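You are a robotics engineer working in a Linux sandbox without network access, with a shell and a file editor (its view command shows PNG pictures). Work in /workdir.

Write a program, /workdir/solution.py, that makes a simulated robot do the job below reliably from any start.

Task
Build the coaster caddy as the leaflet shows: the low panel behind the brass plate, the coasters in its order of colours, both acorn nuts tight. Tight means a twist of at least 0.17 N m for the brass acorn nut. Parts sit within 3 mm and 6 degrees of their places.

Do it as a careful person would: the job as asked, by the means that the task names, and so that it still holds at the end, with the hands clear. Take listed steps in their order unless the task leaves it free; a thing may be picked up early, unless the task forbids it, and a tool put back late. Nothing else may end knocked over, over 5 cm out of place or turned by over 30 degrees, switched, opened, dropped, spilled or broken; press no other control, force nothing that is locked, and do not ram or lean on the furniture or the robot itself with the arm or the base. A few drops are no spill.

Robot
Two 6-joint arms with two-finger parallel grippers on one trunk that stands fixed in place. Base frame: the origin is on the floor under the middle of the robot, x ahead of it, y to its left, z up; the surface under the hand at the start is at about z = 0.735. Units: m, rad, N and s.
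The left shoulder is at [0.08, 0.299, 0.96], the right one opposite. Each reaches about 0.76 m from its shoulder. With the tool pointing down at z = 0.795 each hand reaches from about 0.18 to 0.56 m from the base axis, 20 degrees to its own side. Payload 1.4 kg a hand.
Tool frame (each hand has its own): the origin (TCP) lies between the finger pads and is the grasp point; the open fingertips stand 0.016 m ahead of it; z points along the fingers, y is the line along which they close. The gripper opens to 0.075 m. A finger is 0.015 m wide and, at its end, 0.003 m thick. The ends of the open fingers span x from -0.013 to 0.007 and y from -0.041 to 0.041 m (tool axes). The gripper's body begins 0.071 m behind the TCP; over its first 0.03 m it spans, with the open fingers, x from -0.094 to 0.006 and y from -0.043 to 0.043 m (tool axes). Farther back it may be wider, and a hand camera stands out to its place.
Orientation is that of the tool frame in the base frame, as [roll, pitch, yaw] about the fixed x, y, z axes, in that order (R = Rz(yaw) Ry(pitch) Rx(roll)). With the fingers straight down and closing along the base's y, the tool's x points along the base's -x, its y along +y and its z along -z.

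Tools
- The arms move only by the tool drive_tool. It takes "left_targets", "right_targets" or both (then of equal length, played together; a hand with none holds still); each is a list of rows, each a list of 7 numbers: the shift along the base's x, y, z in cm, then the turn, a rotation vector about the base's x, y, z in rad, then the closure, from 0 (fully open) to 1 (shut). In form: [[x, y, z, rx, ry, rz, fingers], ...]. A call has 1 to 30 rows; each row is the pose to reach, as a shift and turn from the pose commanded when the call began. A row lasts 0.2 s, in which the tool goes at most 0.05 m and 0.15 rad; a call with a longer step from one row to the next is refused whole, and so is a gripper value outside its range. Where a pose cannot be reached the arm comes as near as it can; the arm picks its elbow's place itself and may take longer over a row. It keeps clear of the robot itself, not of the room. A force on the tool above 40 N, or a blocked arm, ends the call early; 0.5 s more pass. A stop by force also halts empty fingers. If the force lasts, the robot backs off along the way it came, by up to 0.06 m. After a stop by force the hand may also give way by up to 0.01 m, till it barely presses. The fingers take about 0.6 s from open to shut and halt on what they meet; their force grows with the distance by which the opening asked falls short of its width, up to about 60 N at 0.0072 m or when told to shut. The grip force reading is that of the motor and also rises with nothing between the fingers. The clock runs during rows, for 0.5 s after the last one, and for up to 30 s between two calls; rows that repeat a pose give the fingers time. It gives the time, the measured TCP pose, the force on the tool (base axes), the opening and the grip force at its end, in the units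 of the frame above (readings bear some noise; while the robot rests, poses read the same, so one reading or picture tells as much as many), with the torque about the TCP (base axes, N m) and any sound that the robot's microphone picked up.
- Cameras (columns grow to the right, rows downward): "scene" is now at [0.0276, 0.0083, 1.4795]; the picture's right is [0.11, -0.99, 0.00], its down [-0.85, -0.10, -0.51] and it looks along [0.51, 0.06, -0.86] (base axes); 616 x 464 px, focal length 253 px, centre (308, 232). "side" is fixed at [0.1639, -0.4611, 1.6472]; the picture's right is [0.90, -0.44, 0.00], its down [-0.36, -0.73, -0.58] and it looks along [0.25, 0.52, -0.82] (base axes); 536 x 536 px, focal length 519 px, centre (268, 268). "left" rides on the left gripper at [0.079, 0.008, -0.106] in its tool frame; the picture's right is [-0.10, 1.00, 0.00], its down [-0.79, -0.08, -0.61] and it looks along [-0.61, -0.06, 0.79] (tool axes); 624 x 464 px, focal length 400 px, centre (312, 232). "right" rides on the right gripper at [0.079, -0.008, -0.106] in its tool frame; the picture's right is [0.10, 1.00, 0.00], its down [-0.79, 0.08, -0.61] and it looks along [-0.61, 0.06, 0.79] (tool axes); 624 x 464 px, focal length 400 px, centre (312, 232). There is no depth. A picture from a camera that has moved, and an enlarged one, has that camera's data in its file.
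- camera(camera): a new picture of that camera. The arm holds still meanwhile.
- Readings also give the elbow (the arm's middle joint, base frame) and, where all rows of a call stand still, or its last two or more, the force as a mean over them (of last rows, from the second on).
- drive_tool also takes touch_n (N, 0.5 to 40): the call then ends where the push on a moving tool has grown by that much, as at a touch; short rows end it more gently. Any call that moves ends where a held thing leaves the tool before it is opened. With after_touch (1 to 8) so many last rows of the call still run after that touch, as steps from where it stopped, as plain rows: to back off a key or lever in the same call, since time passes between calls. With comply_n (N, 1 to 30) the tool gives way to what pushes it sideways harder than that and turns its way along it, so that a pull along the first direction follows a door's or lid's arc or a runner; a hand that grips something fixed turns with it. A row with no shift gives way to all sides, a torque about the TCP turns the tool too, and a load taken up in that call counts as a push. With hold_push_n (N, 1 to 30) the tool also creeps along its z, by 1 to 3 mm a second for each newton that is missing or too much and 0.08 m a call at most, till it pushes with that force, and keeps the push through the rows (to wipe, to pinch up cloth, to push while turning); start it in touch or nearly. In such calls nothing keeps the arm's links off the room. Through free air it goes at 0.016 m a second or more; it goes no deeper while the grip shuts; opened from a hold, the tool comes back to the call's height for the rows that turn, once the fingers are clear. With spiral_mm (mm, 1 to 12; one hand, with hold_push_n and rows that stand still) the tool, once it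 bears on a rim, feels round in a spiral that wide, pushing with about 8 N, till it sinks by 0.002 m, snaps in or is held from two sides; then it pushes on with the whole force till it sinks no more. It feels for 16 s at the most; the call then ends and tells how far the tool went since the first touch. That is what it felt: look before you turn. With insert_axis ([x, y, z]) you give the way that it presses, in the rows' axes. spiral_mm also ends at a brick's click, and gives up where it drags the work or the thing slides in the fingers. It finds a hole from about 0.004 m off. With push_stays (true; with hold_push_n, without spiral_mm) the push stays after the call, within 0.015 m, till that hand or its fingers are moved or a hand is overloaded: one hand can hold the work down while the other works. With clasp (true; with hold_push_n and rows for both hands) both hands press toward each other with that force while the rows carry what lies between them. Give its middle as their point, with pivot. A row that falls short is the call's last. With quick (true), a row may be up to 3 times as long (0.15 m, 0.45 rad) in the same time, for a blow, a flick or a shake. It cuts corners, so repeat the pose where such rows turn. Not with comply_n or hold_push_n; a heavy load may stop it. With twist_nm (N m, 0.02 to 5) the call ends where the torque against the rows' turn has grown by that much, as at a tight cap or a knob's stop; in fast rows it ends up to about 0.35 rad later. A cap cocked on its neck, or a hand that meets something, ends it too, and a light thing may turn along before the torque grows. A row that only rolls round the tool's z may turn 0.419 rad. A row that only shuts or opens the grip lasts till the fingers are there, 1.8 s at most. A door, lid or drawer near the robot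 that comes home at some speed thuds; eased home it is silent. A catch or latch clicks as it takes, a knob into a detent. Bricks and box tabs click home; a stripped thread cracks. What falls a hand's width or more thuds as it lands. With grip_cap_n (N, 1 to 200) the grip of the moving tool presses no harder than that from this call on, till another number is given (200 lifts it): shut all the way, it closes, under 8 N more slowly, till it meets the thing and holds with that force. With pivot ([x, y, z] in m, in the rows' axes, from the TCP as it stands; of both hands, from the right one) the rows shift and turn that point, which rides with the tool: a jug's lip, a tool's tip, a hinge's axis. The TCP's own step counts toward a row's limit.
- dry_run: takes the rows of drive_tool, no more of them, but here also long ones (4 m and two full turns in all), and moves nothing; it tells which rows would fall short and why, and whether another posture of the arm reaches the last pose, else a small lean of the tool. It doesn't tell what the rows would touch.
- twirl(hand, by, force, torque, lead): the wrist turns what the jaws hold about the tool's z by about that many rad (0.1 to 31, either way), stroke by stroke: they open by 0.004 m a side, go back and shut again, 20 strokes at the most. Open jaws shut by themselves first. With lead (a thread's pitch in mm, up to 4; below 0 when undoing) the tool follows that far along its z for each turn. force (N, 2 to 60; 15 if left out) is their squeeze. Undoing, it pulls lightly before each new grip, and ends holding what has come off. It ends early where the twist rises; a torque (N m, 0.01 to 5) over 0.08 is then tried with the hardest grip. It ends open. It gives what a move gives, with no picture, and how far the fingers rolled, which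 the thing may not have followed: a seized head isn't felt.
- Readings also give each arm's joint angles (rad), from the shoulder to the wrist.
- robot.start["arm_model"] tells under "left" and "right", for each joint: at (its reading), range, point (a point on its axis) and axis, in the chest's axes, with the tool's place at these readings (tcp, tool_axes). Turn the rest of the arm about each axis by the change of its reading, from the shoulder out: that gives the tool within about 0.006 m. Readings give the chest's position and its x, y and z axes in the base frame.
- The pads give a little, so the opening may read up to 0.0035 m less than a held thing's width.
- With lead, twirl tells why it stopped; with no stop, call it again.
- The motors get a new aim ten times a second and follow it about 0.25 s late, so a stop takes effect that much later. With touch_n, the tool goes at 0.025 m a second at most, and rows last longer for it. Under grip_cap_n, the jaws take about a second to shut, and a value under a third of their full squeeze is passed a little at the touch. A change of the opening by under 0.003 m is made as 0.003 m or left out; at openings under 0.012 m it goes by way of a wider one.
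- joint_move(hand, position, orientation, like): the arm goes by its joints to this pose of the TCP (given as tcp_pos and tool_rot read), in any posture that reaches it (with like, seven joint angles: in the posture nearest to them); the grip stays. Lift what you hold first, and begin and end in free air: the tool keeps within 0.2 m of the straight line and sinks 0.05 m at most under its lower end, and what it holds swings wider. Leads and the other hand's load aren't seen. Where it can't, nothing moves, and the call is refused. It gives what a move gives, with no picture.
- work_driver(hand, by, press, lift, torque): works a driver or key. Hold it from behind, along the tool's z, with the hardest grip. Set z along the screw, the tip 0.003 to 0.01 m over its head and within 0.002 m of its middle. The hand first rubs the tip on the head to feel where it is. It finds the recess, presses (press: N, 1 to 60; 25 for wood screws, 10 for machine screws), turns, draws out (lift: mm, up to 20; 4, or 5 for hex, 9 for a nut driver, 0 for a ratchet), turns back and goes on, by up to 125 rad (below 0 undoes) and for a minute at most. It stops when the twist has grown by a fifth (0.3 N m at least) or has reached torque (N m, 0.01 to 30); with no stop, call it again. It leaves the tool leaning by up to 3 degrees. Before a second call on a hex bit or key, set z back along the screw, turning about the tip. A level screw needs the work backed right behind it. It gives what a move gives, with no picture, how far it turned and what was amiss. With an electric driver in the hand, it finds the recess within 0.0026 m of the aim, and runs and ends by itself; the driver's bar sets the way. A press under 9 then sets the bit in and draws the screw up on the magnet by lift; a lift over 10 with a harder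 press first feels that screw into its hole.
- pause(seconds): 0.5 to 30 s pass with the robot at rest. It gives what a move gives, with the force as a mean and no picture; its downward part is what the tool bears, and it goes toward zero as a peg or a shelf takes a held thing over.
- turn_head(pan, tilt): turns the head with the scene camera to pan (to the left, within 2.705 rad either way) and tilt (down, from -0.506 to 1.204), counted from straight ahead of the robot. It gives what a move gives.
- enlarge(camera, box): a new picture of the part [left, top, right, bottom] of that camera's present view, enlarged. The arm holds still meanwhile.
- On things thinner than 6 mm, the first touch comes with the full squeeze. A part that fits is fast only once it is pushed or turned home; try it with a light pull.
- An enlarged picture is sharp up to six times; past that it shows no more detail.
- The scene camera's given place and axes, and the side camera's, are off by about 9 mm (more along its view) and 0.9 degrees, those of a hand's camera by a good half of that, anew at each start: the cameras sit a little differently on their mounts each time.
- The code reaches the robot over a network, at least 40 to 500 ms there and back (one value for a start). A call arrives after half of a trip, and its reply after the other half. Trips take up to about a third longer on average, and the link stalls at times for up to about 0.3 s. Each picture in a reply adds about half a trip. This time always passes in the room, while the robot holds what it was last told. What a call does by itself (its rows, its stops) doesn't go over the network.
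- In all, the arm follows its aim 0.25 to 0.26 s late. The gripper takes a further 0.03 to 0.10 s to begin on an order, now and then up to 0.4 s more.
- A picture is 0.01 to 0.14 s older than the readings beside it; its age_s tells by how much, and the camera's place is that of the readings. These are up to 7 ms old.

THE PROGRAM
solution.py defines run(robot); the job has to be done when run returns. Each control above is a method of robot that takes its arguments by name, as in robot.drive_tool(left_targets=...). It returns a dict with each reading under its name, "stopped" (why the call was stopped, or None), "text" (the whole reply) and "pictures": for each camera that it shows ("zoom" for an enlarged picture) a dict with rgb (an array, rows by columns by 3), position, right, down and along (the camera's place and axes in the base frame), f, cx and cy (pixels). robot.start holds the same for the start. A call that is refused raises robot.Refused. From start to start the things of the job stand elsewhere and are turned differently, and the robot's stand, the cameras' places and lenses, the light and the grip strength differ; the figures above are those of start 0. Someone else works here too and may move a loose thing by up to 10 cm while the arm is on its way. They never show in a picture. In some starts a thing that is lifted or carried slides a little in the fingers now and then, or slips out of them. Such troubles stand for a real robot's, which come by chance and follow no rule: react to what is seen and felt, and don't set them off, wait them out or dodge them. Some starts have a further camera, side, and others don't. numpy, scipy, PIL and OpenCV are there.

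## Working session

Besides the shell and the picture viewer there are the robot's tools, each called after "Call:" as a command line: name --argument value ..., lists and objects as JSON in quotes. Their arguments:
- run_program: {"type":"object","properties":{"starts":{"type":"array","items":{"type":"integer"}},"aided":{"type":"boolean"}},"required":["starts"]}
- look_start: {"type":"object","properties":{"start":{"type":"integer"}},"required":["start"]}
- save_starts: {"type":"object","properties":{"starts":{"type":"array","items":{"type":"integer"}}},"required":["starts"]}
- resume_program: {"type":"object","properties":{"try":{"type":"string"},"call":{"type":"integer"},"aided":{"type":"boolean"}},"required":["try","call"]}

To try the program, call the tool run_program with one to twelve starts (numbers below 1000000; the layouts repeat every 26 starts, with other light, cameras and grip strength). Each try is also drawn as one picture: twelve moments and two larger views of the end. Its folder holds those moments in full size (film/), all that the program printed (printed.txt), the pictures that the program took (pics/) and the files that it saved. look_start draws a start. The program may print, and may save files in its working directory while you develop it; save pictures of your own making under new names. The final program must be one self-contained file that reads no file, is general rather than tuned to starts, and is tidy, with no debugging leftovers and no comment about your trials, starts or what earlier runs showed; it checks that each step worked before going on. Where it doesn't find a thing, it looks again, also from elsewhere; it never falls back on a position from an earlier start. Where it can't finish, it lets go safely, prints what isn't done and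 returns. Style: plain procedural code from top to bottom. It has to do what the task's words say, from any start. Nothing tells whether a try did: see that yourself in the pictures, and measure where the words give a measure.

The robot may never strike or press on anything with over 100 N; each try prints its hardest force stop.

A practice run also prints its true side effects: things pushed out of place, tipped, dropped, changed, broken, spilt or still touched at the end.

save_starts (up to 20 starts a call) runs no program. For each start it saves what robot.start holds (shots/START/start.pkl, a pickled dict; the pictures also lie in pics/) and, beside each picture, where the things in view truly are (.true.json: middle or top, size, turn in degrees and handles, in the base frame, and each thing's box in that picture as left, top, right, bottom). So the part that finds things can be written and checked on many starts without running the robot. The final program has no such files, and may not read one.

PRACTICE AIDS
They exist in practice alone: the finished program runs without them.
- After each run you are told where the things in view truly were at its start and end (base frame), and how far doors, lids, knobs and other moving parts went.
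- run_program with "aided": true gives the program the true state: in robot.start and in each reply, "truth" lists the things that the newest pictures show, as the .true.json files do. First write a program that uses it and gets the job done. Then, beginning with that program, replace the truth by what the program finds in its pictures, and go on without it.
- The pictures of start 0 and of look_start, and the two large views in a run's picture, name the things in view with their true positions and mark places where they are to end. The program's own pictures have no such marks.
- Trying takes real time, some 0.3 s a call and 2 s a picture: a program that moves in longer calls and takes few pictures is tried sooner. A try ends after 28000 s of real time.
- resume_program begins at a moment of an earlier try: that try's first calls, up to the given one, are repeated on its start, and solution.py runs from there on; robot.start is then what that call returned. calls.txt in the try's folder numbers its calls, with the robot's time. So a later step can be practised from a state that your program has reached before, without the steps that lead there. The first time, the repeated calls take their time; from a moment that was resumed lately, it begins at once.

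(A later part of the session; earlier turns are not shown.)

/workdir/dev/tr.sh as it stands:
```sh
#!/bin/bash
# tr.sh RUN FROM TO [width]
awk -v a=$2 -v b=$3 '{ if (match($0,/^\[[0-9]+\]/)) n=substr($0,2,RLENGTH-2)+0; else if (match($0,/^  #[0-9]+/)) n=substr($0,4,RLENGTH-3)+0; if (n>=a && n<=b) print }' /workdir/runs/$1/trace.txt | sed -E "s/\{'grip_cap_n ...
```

Call:
run_program --starts '[86,96,100,101,102,103,104,105,106,107,108,109]'

```text
start 86: the program ran to its end; ended at 1512 s after 685 calls; force stops 0; side effects: none; picture: runs/022_start86/film.png
truly, at the start (base frame, m): walnut caddy end middle [0.53, -0.213, 0.806], turned 90.0 degrees; walnut caddy end middle [0.53, -0.283, 0.806], turned 90.0 degrees; tall leather panel middle [0.455, 0.202, 0.776], turned -90.0 degrees; low leather panel middle [0.4, 0.202, 0.762], turned -90.0 degrees; small burgundy coaster middle [0.54, 0.181, 0.789], turned -90.0 degrees; small green coaster middle [0.54, 0.292, 0.789], turned -90.0 degrees; small black coaster middle [0.54, 0.107, 0.789], turned -90.0 degrees; small black coaster middle [0.54, 0.218, 0.789], turned -90.0 degrees; small green coaster middle [0.54, 0.144, 0.789], turned -90.0 degrees; small burgundy coaster middle [0.54, 0.255, 0.789], turned -90.0 degrees; caddy handle middle [0.41, -0.253, 0.76], turned -90.0 degrees; brass acorn nut middle [0.485, -0.353, 0.754], turned -90.0 degrees; brass acorn nut middle [0.55, -0.353, 0.754], turned -90.0 degrees; brass letter y type middle [0.57, 0.438, 0.754], turned 87.0 degrees; brass star type middle [0.57, 0.497, 0.754], turned -86.0 degrees; brass letter h type middle [0.57, 0.378, 0.754], turned 0.0 degrees
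truly, at the end (base frame, m): walnut caddy end middle [0.504, 0.05, 0.816], turned -90.0 degrees; walnut caddy end middle [0.503, -0.137, 0.816], turned 89.0 degrees; tall leather panel middle [0.554, -0.046, 0.786], turned -90.0 degrees; low leather panel middle [0.453, -0.043, 0.772], turned -90.0 degrees; small burgundy coaster middle [0.504, -0.108, 0.799], turned -90.0 degrees; small green coaster middle [0.506, -0.004, 0.799], turned -90.0 degrees; small black coaster middle [0.506, -0.056, 0.799], turned -90.0 degrees; small black coaster middle [0.505, -0.03, 0.799], turned -90.0 degrees; small green coaster middle [0.504, -0.082, 0.799], turned -90.0 degrees; small burgundy coaster middle [0.504, 0.022, 0.799], turned -90.0 degrees; caddy handle middle [0.504, -0.043, 0.885], turned -90.0 degrees; brass acorn nut middle [0.503, -0.137, 0.901], turned -115.0 degrees; brass acorn nut middle [0.504, 0.05, 0.901], turned -37.0 degrees; brass letter y type middle [0.57, 0.438, 0.754], turned 87.0 degrees; brass letter h type middle [0.57, 0.378, 0.754], turned 0.0 degrees; brass star type middle [0.57, 0.497, 0.754], turned -86.0 degrees
The right nut is down on the handle and took a twist of 0.33 N m.
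The left nut is down on the handle and took a twist of 0.36 N m.
The caddy is built and both nuts are tight.

start 96: the program ran to its end; ended at 1516 s after 675 calls; force stops 0; side effects: none; picture: runs/022_start96/film.png
truly, at the start (base frame, m): walnut caddy end middle [0.53, -0.213, 0.806], turned 90.0 degrees; walnut caddy end middle [0.53, -0.283, 0.806], turned 90.0 degrees; tall leather panel middle [0.455, 0.202, 0.776], turned -90.0 degrees; low leather panel middle [0.4, 0.202, 0.762], turned -90.0 degrees; small burgundy coaster middle [0.54, 0.181, 0.789], turned -90.0 degrees; small green coaster middle [0.54, 0.292, 0.789], turned -90.0 degrees; small black coaster middle [0.54, 0.107, 0.789], turned -90.0 degrees; small black coaster middle [0.54, 0.218, 0.789], turned -90.0 degrees; small green coaster middle [0.54, 0.144, 0.789], turned -90.0 degrees; small burgundy coaster middle [0.54, 0.255, 0.789], turned -90.0 degrees; caddy handle middle [0.41, -0.253, 0.76], turned -90.0 degrees; brass acorn nut middle [0.485, -0.353, 0.754], turned -90.0 degrees; brass acorn nut middle [0.537, -0.364, 0.754], turned 88.0 degrees; caddy base middle [0.5, -0.043, 0.822], turned -90.0 degrees; caddy project board middle [0.5, -0.043, 0.752], turned -90.0 degrees; brass letter y type middle [0.57, 0.438, 0.754], turned 87.0 degrees
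truly, at the end (base frame, m): walnut caddy end middle [0.505, 0.05, 0.816], turned -90.0 degrees; walnut caddy end middle [0.505, -0.138, 0.816], turned 90.0 degrees; tall leather panel middle [0.555, -0.045, 0.786], turned -90.0 degrees; low leather panel middle [0.454, -0.044, 0.772], turned -90.0 degrees; small burgundy coaster middle [0.506, -0.109, 0.799], turned -90.0 degrees; small green coaster middle [0.505, -0.005, 0.799], turned -90.0 degrees; small black coaster middle [0.504, -0.056, 0.799], turned -90.0 degrees; small black coaster middle [0.504, -0.031, 0.799], turned -90.0 degrees; small green coaster middle [0.505, -0.082, 0.799], turned -90.0 degrees; small burgundy coaster middle [0.505, 0.021, 0.799], turned -90.0 degrees; caddy handle middle [0.505, -0.043, 0.885], turned -90.0 degrees; brass acorn nut middle [0.504, 0.05, 0.901], turned -117.0 degrees; brass acorn nut middle [0.504, -0.137, 0.901], turned 103.0 degrees; brass letter y type middle [0.57, 0.438, 0.754], turned 87.0 degrees; brass letter h type middle [0.57, 0.378, 0.754], turned 0.0 degrees; brass star type middle [0.57, 0.497, 0.754], turned -86.0 degrees
The right nut is down on the handle and took a twist of 0.33 N m.
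The left nut is down on the handle and took a twist of 0.36 N m.
The caddy is built and both nuts are tight.

start 100: the program ran to its end; ended at 1480 s after 679 calls; force stops 0; side effects: none; picture: runs/022_start100/film.png
truly, at the start (base frame, m): walnut caddy end middle [0.53, -0.213, 0.806], turned 90.0 degrees; walnut caddy end middle [0.53, -0.283, 0.806], turned 90.0 degrees; tall leather panel middle [0.455, 0.202, 0.776], turned -90.0 degrees; low leather panel middle [0.4, 0.202, 0.762], turned -90.0 degrees; small burgundy coaster middle [0.54, 0.181, 0.789], turned -90.0 degrees; small green coaster middle [0.54, 0.292, 0.789], turned -90.0 degrees; small black coaster middle [0.54, 0.107, 0.789], turned -90.0 degrees; small black coaster middle [0.54, 0.218, 0.789], turned -90.0 degrees; small green coaster middle [0.54, 0.144, 0.789], turned -90.0 degrees; small burgundy coaster middle [0.54, 0.255, 0.789], turned -90.0 degrees; caddy handle middle [0.41, -0.253, 0.76], turned -90.0 degrees; brass acorn nut middle [0.467, -0.366, 0.754], turned -72.0 degrees; brass acorn nut middle [0.55, -0.353, 0.754], turned -90.0 degrees; caddy base middle [0.5, -0.043, 0.822], turned -90.0 degrees; caddy project board middle [0.5, -0.043, 0.752], turned -90.0 degrees; brass letter y type middle [0.57, 0.438, 0.754], turned 87.0 degrees
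truly, at the end (base frame, m): walnut caddy end middle [0.502, 0.05, 0.816], turned -91.0 degrees; walnut caddy end middle [0.501, -0.137, 0.816], turned 90.0 degrees; tall leather panel middle [0.552, -0.045, 0.786], turned -90.0 degrees; low leather panel middle [0.451, -0.044, 0.772], turned -90.0 degrees; small burgundy coaster middle [0.501, -0.108, 0.799], turned -90.0 degrees; small green coaster middle [0.503, -0.004, 0.799], turned -90.0 degrees; small black coaster middle [0.502, -0.056, 0.799], turned -90.0 degrees; small black coaster middle [0.503, -0.03, 0.799], turned -90.0 degrees; small green coaster middle [0.501, -0.082, 0.799], turned -90.0 degrees; small burgundy coaster middle [0.502, 0.022, 0.799], turned -90.0 degrees; caddy handle middle [0.502, -0.044, 0.885], turned -90.0 degrees; brass acorn nut middle [0.501, -0.137, 0.901], turned -99.0 degrees; brass acorn nut middle [0.502, 0.05, 0.901], turned -30.0 degrees; brass letter y type middle [0.57, 0.438, 0.754], turned 87.0 degrees; brass letter h type middle [0.57, 0.378, 0.754], turned 0.0 degrees; brass star type middle [0.57, 0.497, 0.754], turned -86.0 degrees
The right nut is down on the handle and took a twist of 0.35 N m.
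The left nut is down on the handle and took a twist of 0.33 N m.
The caddy is built and both nuts are tight.

start 101: the program ran to its end; ended at 1536 s after 654 calls; force stops 0; side effects: none; picture: runs/022_start101/film.png
truly, at the start (base frame, m): walnut caddy end middle [0.53, -0.213, 0.806], turned 90.0 degrees; walnut caddy end middle [0.53, -0.283, 0.806], turned 90.0 degrees; tall leather panel middle [0.455, 0.202, 0.776], turned -90.0 degrees; low leather panel middle [0.4, 0.202, 0.762], turned -90.0 degrees; small burgundy coaster middle [0.54, 0.181, 0.789], turned -90.0 degrees; small green coaster middle [0.54, 0.292, 0.789], turned -90.0 degrees; small black coaster middle [0.54, 0.107, 0.789], turned -90.0 degrees; small black coaster middle [0.54, 0.218, 0.789], turned -90.0 degrees; small green coaster middle [0.54, 0.144, 0.789], turned -90.0 degrees; small burgundy coaster middle [0.54, 0.255, 0.789], turned -90.0 degrees; caddy handle middle [0.41, -0.253, 0.76], turned -90.0 degrees; brass acorn nut middle [0.485, -0.353, 0.754], turned -90.0 degrees; brass acorn nut middle [0.542, -0.343, 0.754], turned -127.0 degrees; caddy base middle [0.5, -0.043, 0.822], turned -90.0 degrees; caddy project board middle [0.5, -0.043, 0.752], turned -90.0 degrees; brass letter y type middle [0.57, 0.438, 0.754], turned 87.0 degrees
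truly, at the end (base frame, m): walnut caddy end middle [0.504, 0.05, 0.816], turned -91.0 degrees; walnut caddy end middle [0.501, -0.137, 0.816], turned 89.0 degrees; tall leather panel middle [0.553, -0.046, 0.786], turned -91.0 degrees; low leather panel middle [0.452, -0.044, 0.772], turned -91.0 degrees; small burgundy coaster middle [0.502, -0.108, 0.799], turned -91.0 degrees; small green coaster middle [0.503, -0.005, 0.799], turned -91.0 degrees; small black coaster middle [0.502, -0.057, 0.799], turned -90.0 degrees; small black coaster middle [0.503, -0.031, 0.799], turned -90.0 degrees; small green coaster middle [0.502, -0.083, 0.799], turned -91.0 degrees; small burgundy coaster middle [0.503, 0.021, 0.799], turned -91.0 degrees; caddy handle middle [0.503, -0.044, 0.885], turned -91.0 degrees; brass acorn nut middle [0.501, -0.137, 0.901], turned -117.0 degrees; brass acorn nut middle [0.503, 0.05, 0.901], turned -74.0 degrees; brass letter y type middle [0.57, 0.438, 0.754], turned 87.0 degrees; brass letter h type middle [0.57, 0.378, 0.754], turned 0.0 degrees; brass star type middle [0.57, 0.497, 0.754], turned -86.0 degrees
The right nut is down on the handle and took a twist of 0.38 N m.
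The left nut is down on the handle and took a twist of 0.33 N m.
The caddy is built and both nuts are tight.

start 102: the program ran to its end; ended at 1533 s after 691 calls; force stops 0; side effects: none; picture: runs/022_start102/film.png
truly, at the start (base frame, m): walnut caddy end middle [0.53, -0.313, 0.806], turned 90.0 degrees; walnut caddy end middle [0.53, -0.383, 0.806], turned 90.0 degrees; tall leather panel middle [0.455, 0.102, 0.776], turned -90.0 degrees; low leather panel middle [0.4, 0.102, 0.762], turned -90.0 degrees; small burgundy coaster middle [0.54, 0.081, 0.789], turned -90.0 degrees; small green coaster middle [0.54, 0.192, 0.789], turned -90.0 degrees; small black coaster middle [0.54, 0.007, 0.789], turned -90.0 degrees; small black coaster middle [0.54, 0.118, 0.789], turned -90.0 degrees; small green coaster middle [0.54, 0.044, 0.789], turned -90.0 degrees; small burgundy coaster middle [0.54, 0.155, 0.789], turned -90.0 degrees; caddy handle middle [0.41, -0.353, 0.76], turned -90.0 degrees; brass acorn nut middle [0.5, -0.452, 0.754], turned 31.0 degrees; brass acorn nut middle [0.569, -0.462, 0.754], turned 54.0 degrees; caddy base middle [0.5, -0.143, 0.822], turned -90.0 degrees; brass star type middle [0.57, 0.397, 0.754], turned -86.0 degrees; brass letter s type middle [0.57, 0.457, 0.754], turned 2.0 degrees
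truly, at the end (base frame, m): walnut caddy end middle [0.508, -0.047, 0.816], turned -91.0 degrees; walnut caddy end middle [0.505, -0.234, 0.816], turned 89.0 degrees; tall leather panel middle [0.556, -0.141, 0.786], turned -91.0 degrees; low leather panel middle [0.456, -0.141, 0.772], turned -91.0 degrees; small burgundy coaster middle [0.507, -0.205, 0.799], turned -91.0 degrees; small green coaster middle [0.509, -0.101, 0.799], turned -91.0 degrees; small black coaster middle [0.506, -0.153, 0.799], turned -91.0 degrees; small black coaster middle [0.508, -0.127, 0.799], turned -91.0 degrees; small green coaster middle [0.507, -0.179, 0.799], turned -91.0 degrees; small burgundy coaster middle [0.509, -0.075, 0.799], turned -91.0 degrees; caddy handle middle [0.507, -0.141, 0.885], turned -91.0 degrees; brass acorn nut middle [0.504, -0.234, 0.901], turned 44.0 degrees; brass acorn nut middle [0.508, -0.047, 0.901], turned 102.0 degrees; brass star type middle [0.57, 0.397, 0.754], turned -86.0 degrees; brass letter s type middle [0.57, 0.457, 0.754], turned 2.0 degrees; brass letter y type middle [0.57, 0.338, 0.754], turned 87.0 degrees
The right nut is down on the handle and took a twist of 0.39 N m.
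The left nut is down on the handle and took a twist of 0.35 N m.
The caddy is built and both nuts are tight.

start 103: the program ran to its end; ended at 1786 s after 880 calls; force stops 0; side effects: none; picture: runs/022_start103/film.png
truly, at the start (base frame, m): walnut caddy end middle [0.53, -0.263, 0.806], turned 90.0 degrees; walnut caddy end middle [0.53, -0.333, 0.806], turned 90.0 degrees; tall leather panel middle [0.455, 0.152, 0.776], turned -90.0 degrees; low leather panel middle [0.4, 0.152, 0.762], turned -90.0 degrees; small burgundy coaster middle [0.54, 0.131, 0.789], turned -90.0 degrees; small green coaster middle [0.54, 0.242, 0.789], turned -90.0 degrees; small black coaster middle [0.54, 0.057, 0.789], turned -90.0 degrees; small black coaster middle [0.54, 0.168, 0.789], turned -90.0 degrees; small green coaster middle [0.54, 0.094, 0.789], turned -90.0 degrees; small burgundy coaster middle [0.54, 0.205, 0.789], turned -90.0 degrees; caddy handle middle [0.41, -0.303, 0.76], turned -90.0 degrees; brass acorn nut middle [0.495, -0.386, 0.754], turned -67.0 degrees; brass acorn nut middle [0.55, -0.403, 0.754], turned -90.0 degrees; caddy base middle [0.5, -0.093, 0.822], turned -90.0 degrees; caddy project board middle [0.5, -0.093, 0.752], turned -90.0 degrees; brass star type middle [0.57, 0.447, 0.754], turned -86.0 degrees
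truly, at the end (base frame, m): walnut caddy end middle [0.503, 0.002, 0.816], turned -91.0 degrees; walnut caddy end middle [0.502, -0.185, 0.816], turned 90.0 degrees; tall leather panel middle [0.553, -0.093, 0.786], turned -90.0 degrees; low leather panel middle [0.452, -0.092, 0.772], turned -90.0 degrees; small burgundy coaster middle [0.503, -0.157, 0.799], turned -90.0 degrees; small green coaster middle [0.502, -0.053, 0.799], turned -90.0 degrees; small black coaster middle [0.503, -0.105, 0.799], turned -90.0 degrees; small black coaster middle [0.503, -0.078, 0.799], turned -90.0 degrees; small green coaster middle [0.503, -0.13, 0.799], turned -90.0 degrees; small burgundy coaster middle [0.502, -0.026, 0.799], turned -90.0 degrees; caddy handle middle [0.503, -0.091, 0.885], turned -90.0 degrees; brass acorn nut middle [0.502, 0.002, 0.901], turned -17.0 degrees; brass acorn nut middle [0.501, -0.185, 0.901], turned -56.0 degrees; brass star type middle [0.57, 0.447, 0.754], turned -86.0 degrees; brass letter y type middle [0.57, 0.388, 0.754], turned 87.0 degrees; brass letter s type middle [0.57, 0.507, 0.754], turned 2.0 degrees
The right nut is down on the handle and took a twist of 0.36 N m.
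The left nut is down on the handle and took a twist of 0.37 N m.
The caddy is built and both nuts are tight.

start 104: the program ran to its end; ended at 1625 s after 673 calls; force stops 0; side effects: none; picture: runs/022_start104/film.png
truly, at the start (base frame, m): walnut caddy end middle [0.48, -0.113, 0.806], turned 90.0 degrees; walnut caddy end middle [0.48, -0.183, 0.806], turned 90.0 degrees; tall leather panel middle [0.405, 0.302, 0.776], turned -90.0 degrees; low leather panel middle [0.35, 0.302, 0.762], turned -90.0 degrees; small burgundy coaster middle [0.49, 0.281, 0.789], turned -90.0 degrees; small green coaster middle [0.49, 0.392, 0.789], turned -90.0 degrees; small black coaster middle [0.49, 0.207, 0.789], turned -90.0 degrees; small black coaster middle [0.49, 0.318, 0.789], turned -90.0 degrees; small green coaster middle [0.49, 0.244, 0.789], turned -90.0 degrees; small burgundy coaster middle [0.49, 0.355, 0.789], turned -90.0 degrees; caddy handle middle [0.36, -0.153, 0.76], turned -90.0 degrees; brass acorn nut middle [0.435, -0.253, 0.754], turned -90.0 degrees; brass acorn nut middle [0.5, -0.253, 0.754], turned -90.0 degrees; brass letter h type middle [0.52, 0.478, 0.754], turned 0.0 degrees; caddy base middle [0.45, 0.057, 0.822], turned -90.0 degrees; caddy project board middle [0.45, 0.057, 0.752], turned -90.0 degrees
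truly, at the end (base frame, m): walnut caddy end middle [0.453, 0.151, 0.816], turned -91.0 degrees; walnut caddy end middle [0.452, -0.037, 0.816], turned 89.0 degrees; tall leather panel middle [0.503, 0.057, 0.786], turned -90.0 degrees; low leather panel middle [0.402, 0.059, 0.772], turned -90.0 degrees; small burgundy coaster middle [0.453, -0.008, 0.799], turned -90.0 degrees; small green coaster middle [0.453, 0.096, 0.799], turned -90.0 degrees; small black coaster middle [0.454, 0.044, 0.799], turned -90.0 degrees; small black coaster middle [0.453, 0.07, 0.799], turned -90.0 degrees; small green coaster middle [0.452, 0.018, 0.799], turned -90.0 degrees; small burgundy coaster middle [0.454, 0.122, 0.799], turned -91.0 degrees; caddy handle middle [0.453, 0.056, 0.885], turned -90.0 degrees; brass acorn nut middle [0.453, 0.15, 0.901], turned -114.0 degrees; brass acorn nut middle [0.452, -0.037, 0.901], turned -117.0 degrees; brass letter h type middle [0.52, 0.478, 0.754], turned 0.0 degrees; brass letter y type middle [0.52, 0.538, 0.754], turned 87.0 degrees; brass star type middle [0.52, 0.597, 0.754], turned -86.0 degrees
The right nut is down on the handle and took a twist of 0.34 N m.
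The left nut is down on the handle and took a twist of 0.41 N m.
The caddy is built and both nuts are tight.

start 105: the program ran to its end; ended at 338 s after 100 calls; force stops 0; side effects: none; picture: runs/022_start105/film.png
truly, at the start (base frame, m): walnut caddy end middle [0.48, -0.113, 0.806], turned 90.0 degrees; walnut caddy end middle [0.48, -0.183, 0.806], turned 90.0 degrees; tall leather panel middle [0.405, 0.302, 0.776], turned -90.0 degrees; low leather panel middle [0.35, 0.302, 0.762], turned -90.0 degrees; small burgundy coaster middle [0.49, 0.281, 0.789], turned -90.0 degrees; small green coaster middle [0.49, 0.392, 0.789], turned -90.0 degrees; small black coaster middle [0.49, 0.207, 0.789], turned -90.0 degrees; small black coaster middle [0.49, 0.318, 0.789], turned -90.0 degrees; small green coaster middle [0.49, 0.244, 0.789], turned -90.0 degrees; small burgundy coaster middle [0.49, 0.355, 0.789], turned -90.0 degrees; caddy handle middle [0.36, -0.153, 0.76], turned -90.0 degrees; brass acorn nut middle [0.439, -0.239, 0.754], turned 111.0 degrees; brass acorn nut middle [0.5, -0.253, 0.754], turned -90.0 degrees; brass letter h type middle [0.52, 0.478, 0.754], turned 0.0 degrees; brass letter y type middle [0.52, 0.538, 0.754], turned 87.0 degrees; brass star type middle [0.52, 0.597, 0.754], turned -86.0 degrees
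truly, at the end (base frame, m): walnut caddy end middle [0.5, -0.078, 0.807], turned 90.0 degrees; walnut caddy end middle [0.449, -0.036, 0.817], turned 91.0 degrees; tall leather panel middle [0.405, 0.302, 0.776], turned -90.0 degrees; low leather panel middle [0.35, 0.302, 0.762], turned -90.0 degrees; small burgundy coaster middle [0.49, 0.281, 0.789], turned -90.0 degrees; small green coaster middle [0.49, 0.392, 0.789], turned -90.0 degrees; small black coaster middle [0.49, 0.207, 0.789], turned -90.0 degrees; small black coaster middle [0.49, 0.318, 0.789], turned -90.0 degrees; small green coaster middle [0.49, 0.244, 0.789], turned -90.0 degrees; small burgundy coaster middle [0.49, 0.355, 0.789], turned -90.0 degrees; caddy handle middle [0.36, -0.153, 0.76], turned -90.0 degrees; brass acorn nut middle [0.439, -0.239, 0.754], turned 111.0 degrees; brass acorn nut middle [0.5, -0.253, 0.754], turned -90.0 degrees; brass letter h type middle [0.52, 0.478, 0.754], turned 0.0 degrees; brass letter y type middle [0.52, 0.538, 0.754], turned 87.0 degrees; brass star type middle [0.52, 0.597, 0.754], turned -86.0 degrees
Stopped: the left end is nowhere to be seen standing on the board.
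Not done: left end, tall panel, low panel, first black coaster, second black coaster, first green coaster, second green coaster, first burgundy coaster, second burgundy coaster, handle, right nut, left nut

start 106: the program ran to its end; ended at 1609 s after 677 calls; force stops 0; side effects: none; picture: runs/022_start106/film.png
truly, at the start (base frame, m): walnut caddy end middle [0.53, -0.213, 0.806], turned 90.0 degrees; walnut caddy end middle [0.53, -0.283, 0.806], turned 90.0 degrees; tall leather panel middle [0.455, 0.202, 0.776], turned -90.0 degrees; low leather panel middle [0.4, 0.202, 0.762], turned -90.0 degrees; small burgundy coaster middle [0.54, 0.181, 0.789], turned -90.0 degrees; small green coaster middle [0.54, 0.292, 0.789], turned -90.0 degrees; small black coaster middle [0.54, 0.107, 0.789], turned -90.0 degrees; small black coaster middle [0.54, 0.218, 0.789], turned -90.0 degrees; small green coaster middle [0.54, 0.144, 0.789], turned -90.0 degrees; small burgundy coaster middle [0.54, 0.255, 0.789], turned -90.0 degrees; caddy handle middle [0.41, -0.253, 0.76], turned -90.0 degrees; brass acorn nut middle [0.473, -0.358, 0.754], turned 165.0 degrees; brass acorn nut middle [0.55, -0.353, 0.754], turned -90.0 degrees; caddy base middle [0.5, -0.043, 0.822], turned -90.0 degrees; caddy project board middle [0.5, -0.043, 0.752], turned -90.0 degrees; brass letter y type middle [0.57, 0.438, 0.754], turned 87.0 degrees
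truly, at the end (base frame, m): walnut caddy end middle [0.506, 0.05, 0.816], turned -90.0 degrees; walnut caddy end middle [0.504, -0.137, 0.816], turned 89.0 degrees; tall leather panel middle [0.555, -0.045, 0.786], turned -91.0 degrees; low leather panel middle [0.454, -0.043, 0.772], turned -91.0 degrees; small burgundy coaster middle [0.505, -0.109, 0.799], turned -91.0 degrees; small green coaster middle [0.506, -0.005, 0.799], turned -90.0 degrees; small black coaster middle [0.505, -0.057, 0.799], turned -91.0 degrees; small black coaster middle [0.505, -0.03, 0.799], turned -91.0 degrees; small green coaster middle [0.503, -0.082, 0.799], turned -91.0 degrees; small burgundy coaster middle [0.506, 0.021, 0.799], turned -90.0 degrees; caddy handle middle [0.505, -0.043, 0.885], turned -91.0 degrees; brass acorn nut middle [0.503, -0.137, 0.901], turned -161.0 degrees; brass acorn nut middle [0.505, 0.05, 0.901], turned -40.0 degrees; brass letter y type middle [0.57, 0.438, 0.754], turned 87.0 degrees; brass letter h type middle [0.57, 0.378, 0.754], turned 0.0 degrees; brass star type middle [0.57, 0.497, 0.754], turned -86.0 degrees
The right nut is down on the handle and took a twist of 0.34 N m.
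The left nut is down on the handle and took a twist of 0.42 N m.
The caddy is built and both nuts are tight.

start 107: the program ran to its end; ended at 1477 s after 672 calls; force stops 0; side effects: none; picture: runs/022_start107/film.png
truly, at the start (base frame, m): walnut caddy end middle [0.53, -0.213, 0.806], turned 90.0 degrees; walnut caddy end middle [0.53, -0.283, 0.806], turned 90.0 degrees; tall leather panel middle [0.455, 0.202, 0.776], turned -90.0 degrees; low leather panel middle [0.4, 0.202, 0.762], turned -90.0 degrees; small burgundy coaster middle [0.54, 0.181, 0.789], turned -90.0 degrees; small green coaster middle [0.54, 0.292, 0.789], turned -90.0 degrees; small black coaster middle [0.54, 0.107, 0.789], turned -90.0 degrees; small black coaster middle [0.54, 0.218, 0.789], turned -90.0 degrees; small green coaster middle [0.54, 0.144, 0.789], turned -90.0 degrees; small burgundy coaster middle [0.54, 0.255, 0.789], turned -90.0 degrees; caddy handle middle [0.41, -0.253, 0.76], turned -90.0 degrees; brass acorn nut middle [0.485, -0.353, 0.754], turned -90.0 degrees; brass acorn nut middle [0.55, -0.353, 0.754], turned -90.0 degrees; caddy base middle [0.5, -0.043, 0.822], turned -90.0 degrees; caddy project board middle [0.5, -0.043, 0.752], turned -90.0 degrees; brass letter y type middle [0.57, 0.438, 0.754], turned 87.0 degrees
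truly, at the end (base frame, m): walnut caddy end middle [0.506, 0.05, 0.816], turned -91.0 degrees; walnut caddy end middle [0.504, -0.138, 0.816], turned 90.0 degrees; tall leather panel middle [0.555, -0.045, 0.786], turned -90.0 degrees; low leather panel middle [0.454, -0.045, 0.772], turned -91.0 degrees; small burgundy coaster middle [0.504, -0.109, 0.799], turned -91.0 degrees; small green coaster middle [0.506, -0.005, 0.799], turned -91.0 degrees; small black coaster middle [0.504, -0.057, 0.799], turned -91.0 degrees; small black coaster middle [0.504, -0.031, 0.799], turned -91.0 degrees; small green coaster middle [0.504, -0.083, 0.799], turned -91.0 degrees; small burgundy coaster middle [0.506, 0.021, 0.799], turned -91.0 degrees; caddy handle middle [0.505, -0.044, 0.885], turned -91.0 degrees; brass acorn nut middle [0.505, 0.049, 0.901], turned -134.0 degrees; brass acorn nut middle [0.503, -0.137, 0.901], turned -79.0 degrees; brass letter y type middle [0.57, 0.438, 0.754], turned 87.0 degrees; brass letter h type middle [0.57, 0.378, 0.754], turned 0.0 degrees; brass star type middle [0.57, 0.497, 0.754], turned -86.0 degrees
The right nut is down on the handle and took a twist of 0.37 N m.
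The left nut is down on the handle and took a twist of 0.34 N m.
The caddy is built and both nuts are tight.

start 108: the program ran to its end; ended at 1777 s after 687 calls; force stops 0; side effects: none; picture: runs/022_start108/film.png
truly, at the start (base frame, m): walnut caddy end middle [0.53, -0.263, 0.806], turned 90.0 degrees; walnut caddy end middle [0.53, -0.333, 0.806], turned 90.0 degrees; tall leather panel middle [0.455, 0.152, 0.776], turned -90.0 degrees; low leather panel middle [0.4, 0.152, 0.762], turned -90.0 degrees; small burgundy coaster middle [0.54, 0.131, 0.789], turned -90.0 degrees; small green coaster middle [0.54, 0.242, 0.789], turned -90.0 degrees; small black coaster middle [0.54, 0.057, 0.789], turned -90.0 degrees; small black coaster middle [0.54, 0.168, 0.789], turned -90.0 degrees; small green coaster middle [0.54, 0.094, 0.789], turned -90.0 degrees; small burgundy coaster middle [0.54, 0.205, 0.789], turned -90.0 degrees; caddy handle middle [0.41, -0.303, 0.76], turned -90.0 degrees; brass acorn nut middle [0.485, -0.403, 0.754], turned -90.0 degrees; brass acorn nut middle [0.55, -0.403, 0.754], turned -90.0 degrees; caddy base middle [0.5, -0.093, 0.822], turned -90.0 degrees; caddy project board middle [0.5, -0.093, 0.752], turned -90.0 degrees; brass star type middle [0.57, 0.447, 0.754], turned -86.0 degrees
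truly, at the end (base frame, m): walnut caddy end middle [0.506, 0.0, 0.816], turned -91.0 degrees; walnut caddy end middle [0.502, -0.188, 0.816], turned 89.0 degrees; tall leather panel middle [0.554, -0.096, 0.786], turned -91.0 degrees; low leather panel middle [0.453, -0.094, 0.772], turned -91.0 degrees; small burgundy coaster middle [0.502, -0.16, 0.799], turned -91.0 degrees; small green coaster middle [0.506, -0.055, 0.799], turned -91.0 degrees; small black coaster middle [0.503, -0.108, 0.799], turned -91.0 degrees; small black coaster middle [0.503, -0.081, 0.799], turned -91.0 degrees; small green coaster middle [0.502, -0.133, 0.799], turned -91.0 degrees; small burgundy coaster middle [0.505, -0.029, 0.799], turned -91.0 degrees; caddy handle middle [0.504, -0.094, 0.885], turned -91.0 degrees; brass acorn nut middle [0.505, -0.001, 0.901], turned -72.0 degrees; brass acorn nut middle [0.502, -0.188, 0.901], turned -78.0 degrees; brass star type middle [0.57, 0.447, 0.754], turned -86.0 degrees; brass letter y type middle [0.57, 0.388, 0.754], turned 87.0 degrees; brass letter s type middle [0.57, 0.507, 0.754], turned 2.0 degrees
The right nut is down on the handle and took a twist of 0.35 N m.
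The left nut is down on the handle and took a twist of 0.37 N m.
The caddy is built and both nuts are tight.

start 109: the program ran to its end; ended at 1645 s after 714 calls; force stops 0; side effects: none; picture: runs/022_start109/film.png
truly, at the start (base frame, m): walnut caddy end middle [0.53, -0.213, 0.806], turned 90.0 degrees; walnut caddy end middle [0.53, -0.283, 0.806], turned 90.0 degrees; tall leather panel middle [0.455, 0.202, 0.776], turned -90.0 degrees; low leather panel middle [0.4, 0.202, 0.762], turned -90.0 degrees; small burgundy coaster middle [0.54, 0.181, 0.789], turned -90.0 degrees; small green coaster middle [0.54, 0.292, 0.789], turned -90.0 degrees; small black coaster middle [0.54, 0.107, 0.789], turned -90.0 degrees; small black coaster middle [0.54, 0.218, 0.789], turned -90.0 degrees; small green coaster middle [0.54, 0.144, 0.789], turned -90.0 degrees; small burgundy coaster middle [0.54, 0.255, 0.789], turned -90.0 degrees; caddy handle middle [0.41, -0.253, 0.76], turned -90.0 degrees; brass acorn nut middle [0.485, -0.353, 0.754], turned -90.0 degrees; brass acorn nut middle [0.55, -0.353, 0.754], turned -90.0 degrees; caddy base middle [0.5, -0.043, 0.822], turned -90.0 degrees; caddy project board middle [0.5, -0.043, 0.752], turned -90.0 degrees; brass letter y type middle [0.57, 0.438, 0.754], turned 87.0 degrees
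truly, at the end (base frame, m): walnut caddy end middle [0.504, 0.05, 0.816], turned -91.0 degrees; walnut caddy end middle [0.502, -0.137, 0.816], turned 89.0 degrees; tall leather panel middle [0.553, -0.045, 0.786], turned -90.0 degrees; low leather panel middle [0.452, -0.044, 0.772], turned -90.0 degrees; small burgundy coaster middle [0.503, -0.108, 0.799], turned -91.0 degrees; small green coaster middle [0.504, -0.005, 0.799], turned -91.0 degrees; small black coaster middle [0.502, -0.056, 0.799], turned -91.0 degrees; small black coaster middle [0.503, -0.03, 0.799], turned -91.0 degrees; small green coaster middle [0.502, -0.083, 0.799], turned -91.0 degrees; small burgundy coaster middle [0.502, 0.022, 0.799], turned -91.0 degrees; caddy handle middle [0.503, -0.044, 0.885], turned -91.0 degrees; brass acorn nut middle [0.501, -0.137, 0.901], turned -117.0 degrees; brass acorn nut middle [0.504, 0.05, 0.901], turned -37.0 degrees; brass letter y type middle [0.57, 0.438, 0.754], turned 87.0 degrees; brass letter h type middle [0.57, 0.378, 0.754], turned 0.0 degrees; brass star type middle [0.57, 0.497, 0.754], turned -86.0 degrees
The right nut is down on the handle and took a twist of 0.38 N m.
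The left nut is down on the handle and took a twist of 0.35 N m.
The caddy is built and both nuts are tight.
```

```bash
cd /workdir; cd dev; python3 a3.py 022; cd ..; dev/tr.sh 022_start105 38 110 190
```

```text
022_start100 re:snapG@50 re:enter30@75 STOP@#386stopped in row 11 (right hand): the held thing left the tool h:found@390 {'tp': 2, 'fbc': 2, 'sbc': 2} Mz [] off 0.98
022_start101  {'tp': 2, 'fbc': 2, 'sbc': 2} Mz [] off 1.0
022_start102 le:enter41@142 {'tp': 2, 'fbc': 2, 'sbc': 2} Mz [] off 1.66
022_start103 re:snapG@47 re:snapG@51 re:enter77@119 re:ENTER Fal@119 re:INSERT ri@121 re:enter154@196 re:ENTER Fal@196 re:INSERT ri@198 re:PUT_ASIDE@208 re:found@210 tp:snapG@330 fbc:snapG@496 h:snapG@553 h:snapG@563 h:snapG@572 h:enter43@587 rn:take-fail@597 rn:found@599 {'re': 2, 'tp': 2, 'fbc': 2, 'sbc': 2, 'rn': 2} Mz [] off 1.28
022_start104 le:enter23@120 tp:snapG@158 ln:take-fail@519 ln:found@521 ln:enter18@564 {'fbc': 2, 'sbc': 2, 'ln': 3} Mz [] off 1.49
022_start105 STOP@#81stopped in row 8 (right hand): the held thing left the tool; le:snap@93  Mz [] off 0.9
022_start106 h:enter25@400 ln:enter18@559 {'tp': 2, 'fbc': 2, 'sbc': 2} Mz [] off 1.42
022_start107 le:enter21@120 {'tp': 2, 'fbc': 2, 'sbc': 2} Mz [] off 1.7
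022_start108 re:snapG@50 re:enter23@68 rn:enter18@427 {'tp': 2, 'fbc': 2, 'sbc': 2} Mz [] off 1.58
022_start109 le:snapG@102 le:enter51@148 tp:enter18@205 rn:enter18@463 ln:enter18@599 {'tp': 2, 'fbc': 2, 'sbc': 2} Mz [] off 1.35
022_start86 le:enter30@127 tp:snapG@152 tp:snapG@181 ln:enter25@564 {'tp': 2, 'fbc': 2, 'sbc': 2} Mz [] off 1.38
022_start96 le:enter24@122 h:enter24@399 ln:enter18@556 {'tp': 2, 'fbc': 2, 'sbc': 2} Mz [] off 1.47
[38] look board:214/0.95 base:215/0.74 rel base [-0.13 -0.07 0.09]
[38] LOOK_FOR left nut True [49.84 -309.94 -0. -0. -0. -0.09] None
[38] PLAN right end r at [0. 0. 105.] yaw -0 pitch 45 goal [0. -93. 10.] 0 cost 0.64 drop 0
 #39 t110.3 r20 F[-0.2, -0.4, 0.5] Mz-0.01 gap 25.2 0.1 
[41] look board:134/0.95 base:137/0.76 right end:104/0.81 rel base [0.05 0.04 0.03]
 #42 t114.1 r3 F[0.0, -0.4, 0.6] Mz0.01 gap 25.2 0.1 
[42] -> err [-1.01 0.57 -0.77 -0.29 -0.06 -0.05]
 #43 t116.3 r7 F[-1.4, -0.3, 0.5] Mz-0.01 gap 25.2 0.0 
[43] -> err [-0.01 0.19 -0.61 -0.06 0.02 0.21]
 #44 t117.8 r3 F[-1.8, -0.8, -0.2] Mz0.0 gap 15.8 58.4 
 #45 t120.6 r10 F[0.3, -0.2, -1.7] Mz0.02 gap 15.8 57.7 
[45] -> err [3.56 -0.73 0.83 0.17 0.71 -0.26]
[45] TAKE right end True
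 #46 t123.3 r9 F[-1.0, -0.5, -2.0] Mz-0.01 gap 15.8 57.9 
 #47 t129.2 l24 F[-1.4, -0.1, -0.6] Mz0.03 gap 75.0 0.0 
[50] look board:224/0.96 base:137/0.88 right end:125/0.87 rel [0.87 1.25 185.18 0.08 -0.24 0.15] base [0.04 0.26 0.01] grip [-0.66 -0.1 0.29 0. 0.08 -0.12]
 #51 t134.3 r5 F[0.5, 1.3, 0.1] Mz0.01 gap 15.8 58.1 
[51] -> rel [-0.26 -1.78 153.66 -0.13 0.17 -0.18]
[54] look board:219/0.95 base:113/0.98 right end:135/0.87 rel [0.05 -1.56 153.77 -0.1 0.21 -0.18] base [0.05 0.28 -0.02] grip [-0.71 -0.09 0.43 0.03 0.16 -0.12]
 #55 t139.2 r3 F[0.3, 0.0, -0.7] Mz-0.03 gap 15.8 58.1 
[55] -> rel [0.27 -0.61 149.63 -0.04 0.06 0.01]
 #56 t140.7 r4 F[1.8, 1.3, -0.8] Mz0.0 gap 15.8 57.7 
[56] -> rel [-0.95 -0.1 141.47 -0.17 0.17 0.13]
[56] MOUTH right end True
 #57 t142.1 r3 F[0.9, 0.7, 0.0] Mz0.03 gap 15.8 57.6 
[57] -> rel [-1.17 0.3 137.1 -0.06 0.06 0.24]
 #58 t143.6 r4 F[-0.2, 0.3, -1.8] Mz0.04 gap 15.8 58.3 
[58] -> rel [-0.56 -0.56 129.83 -0.06 -0.15 -0.16]
 #59 t145.2 r4 F[1.2, 0.7, -0.3] Mz0.03 gap 15.8 57.7 
[59] -> rel [-0.34 -0.43 123.14 -0.06 -0.16 -0.17]
[59] STEP right end True
[59] ENTER True
 #60 t146.7 r4 {'grip_cap_n': 10} F[3.0, 1.7, -0.3] Mz-0.01 gap 15.9 12.4 
[60] -> rel [-1.17 0.37 110.73 0.23 -0.42 -0.33]
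 #61 t148.9 r7 {'grip_cap_n': 10} F[0.0, 0.0, 0.1] Mz0.0 gap 15.9 13.7 
[61] -> rel [-0.73 -0.09 81.83 -0.01 -0.22 -0.25]
 #62 t151.3 r8 {'grip_cap_n': 10} F[0.2, 0.3, -0.8] Mz-0.02 gap 15.9 12.5 
[62] -> rel [-0.15 -0.79 45.3 -0.21 -0.09 -0.17]
 #63 t153.2 r6 {'grip_cap_n': 10} F[0.6, -0.7, -0.8] Mz-0.03 gap 15.9 12.7 
[63] -> rel [-0.95 -0.55 16.85 -0.23 0.3 0. ]
[66] look board:184/0.96 base:268/0.93 right end:82/0.79 rel [-0.75 -0.7 16.86 -0.24 0.3 -0.1 ] base [-0.03 0.15 0.04] grip [-0.62 -0.09 0.31 0.06 0.11 -0.13]
 #67 t158.3 r4 {'grip_cap_n': 10} F[-0.3, 0.9, -0.8] Mz-0.01 gap 15.9 12.5 
[67] -> rel [-0.65 -0.23 1.2 0.06 0.12 0.29]
 #68 t159.9 r3 F[0.3, 0.1, 1.0] Mz0.0 gap 22.9 0.2 
 #69 t161.8 r6 F[-0.4, -0.4, -0.3] Mz0.0 gap 22.9 0.1 
[69] -> err [-0.84 -0.21 1.09 -0.04 -0.25 0.22]
[72] look board:227/0.95 base:227/0.90 right end:68/0.82 rel [-0.77 -0.43 0.18 0.05 0.02 0.23] base [-0.01 0.16 0.04]
[72] INSERT right end True [-0.77 -0.43 0.18 0.05 0.02 0.23]
[72] FITTED right end 0.9
[72] PLAN left end r at [0. 0. 105.] yaw -0 pitch 30 goal [-108. -10. 0.] 90 cost 0.46 drop 0
 #73 t173.5 l23 F[0.8, -0.8, 0.8] Mz-0.02 gap 75.0 0.1 
 #74 t176.4 r10 F[1.2, 0.0, 0.0] Mz0.0 gap 26.0 0.0 
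[76] look board:149/0.92 base:171/0.82 left end:110/0.88 rel base [-0.02 0.23 0.02]
 #77 t179.1 r3 F[0.4, 0.5, -0.7] Mz-0.01 gap 26.0 0.0 
[77] -> err [-0.51 -0.11 -1.78 0.04 0.27 -0.41]
 #78 t181.2 r7 F[-2.6, -1.4, 0.2] Mz0.02 gap 26.0 0.1 
[78] -> err [0.54 -0.24 1.05 0.04 0.07 -0.08]
 #79 t182.4 r2 F[-1.0, 0.1, -0.4] Mz0.01 gap 26.0 0.0 
[79] -> err [-0.2 -0.1 0.55 0.02 0.02 -0.06]
 #80 t184.0 r3 F[0.0, -0.3, 0.4] Mz0.02 gap 15.8 58.0 
 #81 t186.1 r10 F[-0.3, -0.9, -1.3] Mz0.02 gap 0.0 44.3 stopped in row 8 (right hand): the held thing left the tool; the commanded pose is now the measured one ['stopped in row 8 (right hand
 #82 t187.9 pause {'seconds': 1} F[-0.2, 0.5, -0.9] Mz0.0 gap 0.0 44.3 
 #83 t189.8 r6 F[-2.4, -1.1, -1.3] Mz-0.01 gap 0.0 44.4 
[83] -> err [-0.86 0.21 -0.75 -0.07 -0.17 0.04]
 #84 t195.4 r23 F[1.4, -0.1, 0.1] Mz0.01 gap 0.0 44.1 
[85] look board:180/0.79 base:157/0.83 rel base [-0.15 0.19 0.21]
[85] LOOK_FOR left end False [30. -170. 0. 0. 0. 0.] None
[86] look board:239/0.86 base:170/0.78 rel base [-0.28 0.19 0.28]
[86] LOOK_FOR left end False [30. -170. 0. 0. 0. 0.] None
[87] look board:286/0.75 base:230/0.75 rel base [-0.04 0.03 0.13]
[87] LOOK_FOR left end False [30. -170. 0. 0. 0. 0.] None
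 #88 t233.1 r16 F[-0.4, -0.3, -1.2] Mz0.0 gap 0.0 44.1 
[89] look board:175/0.90 base:384/0.80 rel base [0.05 -0.02 0.01]
[89] LOOK_FOR left end False [30. -170. 0. 0. 0. 0.] None
 #90 t253.0 r14 F[1.6, 0.6, 0.1] Mz0.04 gap 0.0 44.7 
[91] look board:167/0.82 base:159/0.95 rel base [-0.3 0.13 0.03]
[91] LOOK_FOR left end False [30. -170. 0. 0. 0. 0.] None
 #92 t274.5 r26 F[-1.8, 0.7, -0.3] Mz-0.03 gap 0.0 44.1 
[93] look board:281/0.88 base:40/1.00 rel base [0.17 0.07 0.1 ]
[93] SNAP left end [46.24 -162.1 -0. 0.03 0.19 6.45]
[93] LOOK_FOR left end False [30. -170. 0. 0. 0. 0.] None
 #94 t296.2 r19 F[1.1, -1.4, 0.5] Mz-0.01 gap 0.0 43.9 
 #95 t303.2 l30 F[1.2, -0.1, 0.3] Mz-0.04 gap 75.0 0.0 
 #96 t304.2 l1 F[-0.2, 0.1, 0.4] Mz0.0 gap 75.0 0.0 
[97] look board:158/0.82 base:102/0.94 rel base [0.16 0.34 0.14]
[97] LOOK_FOR left end False [30. -170. 0. 0. 0. 0.] None
[97] travel failed left [-113.25 -231.11 197.17]
 #98 t322.2 l14 F[0.5, -0.6, -0.4] Mz0.02 gap 75.0 0.0 
[99] look board:111/0.99 base:77/0.81 rel base [-0.08 0.17 0.17]
[99] LOOK_FOR left end False [30. -170. 0. 0. 0. 0.] None
 #100 t338.2 l26 F[1.5, 0.0, 0.8] Mz-0.02 gap 75.0 0.1 
[100] real 671 {'drive_tool': (55, 279), 'turn_head': (1, 1), 'camera': (28, 44), 'enlarge': (15, 38), 'pause': (1, 1)} cpu 157
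```

View /workdir/runs/022_start105/film.png

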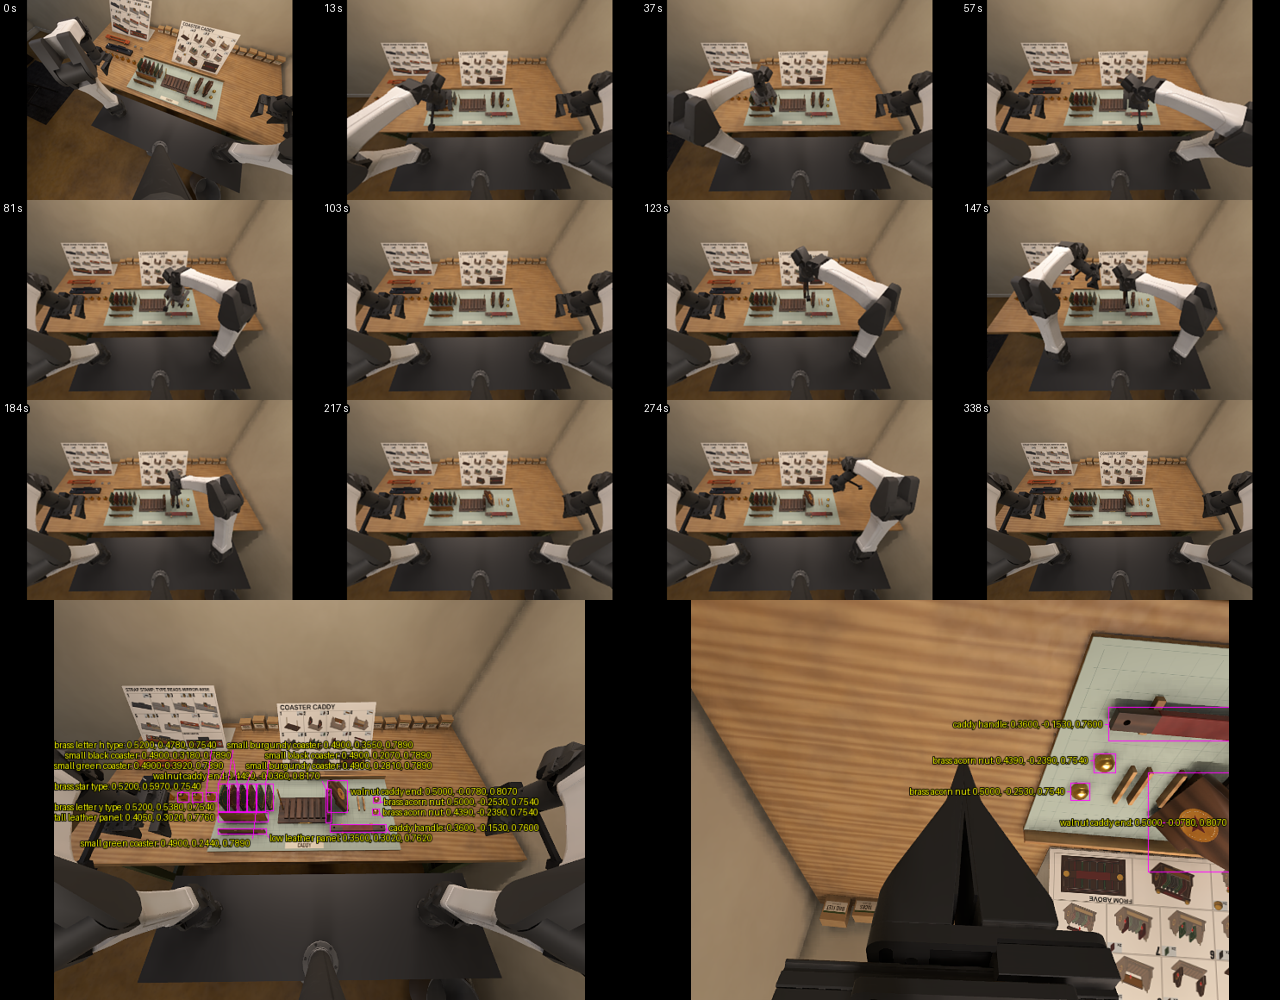

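```bash
cd /workdir/runs/022_start105; ls pics | tail -14; python3 - <<'E'
import cv2,glob,numpy as np
fs=sorted(glob.glob('pics/*.png'))[-9:]
ims=[cv2.resize(cv2.imread(f),(616,464)) for f in fs if '087' not in f][:6]
print(fs)
cv2.imwrite('/tmp/m.png',np.vstack([np.hstack(ims[:3]),np.hstack(ims[3:6])]))
E
```

```text
110_zoom.json
110_zoom.png
112_zoom.json
112_zoom.png
116_right.json
116_right.png
119_right.json
119_right.png
122_right.json
122_right.png
127_left.json
127_left.png
130_left.json
130_left.png
['pics/098_zoom.png', 'pics/109_zoom.png', 'pics/110_zoom.png', 'pics/112_zoom.png', 'pics/116_right.png', 'pics/119_right.png', 'pics/122_right.png', 'pics/127_left.png', 'pics/130_left.png']
```

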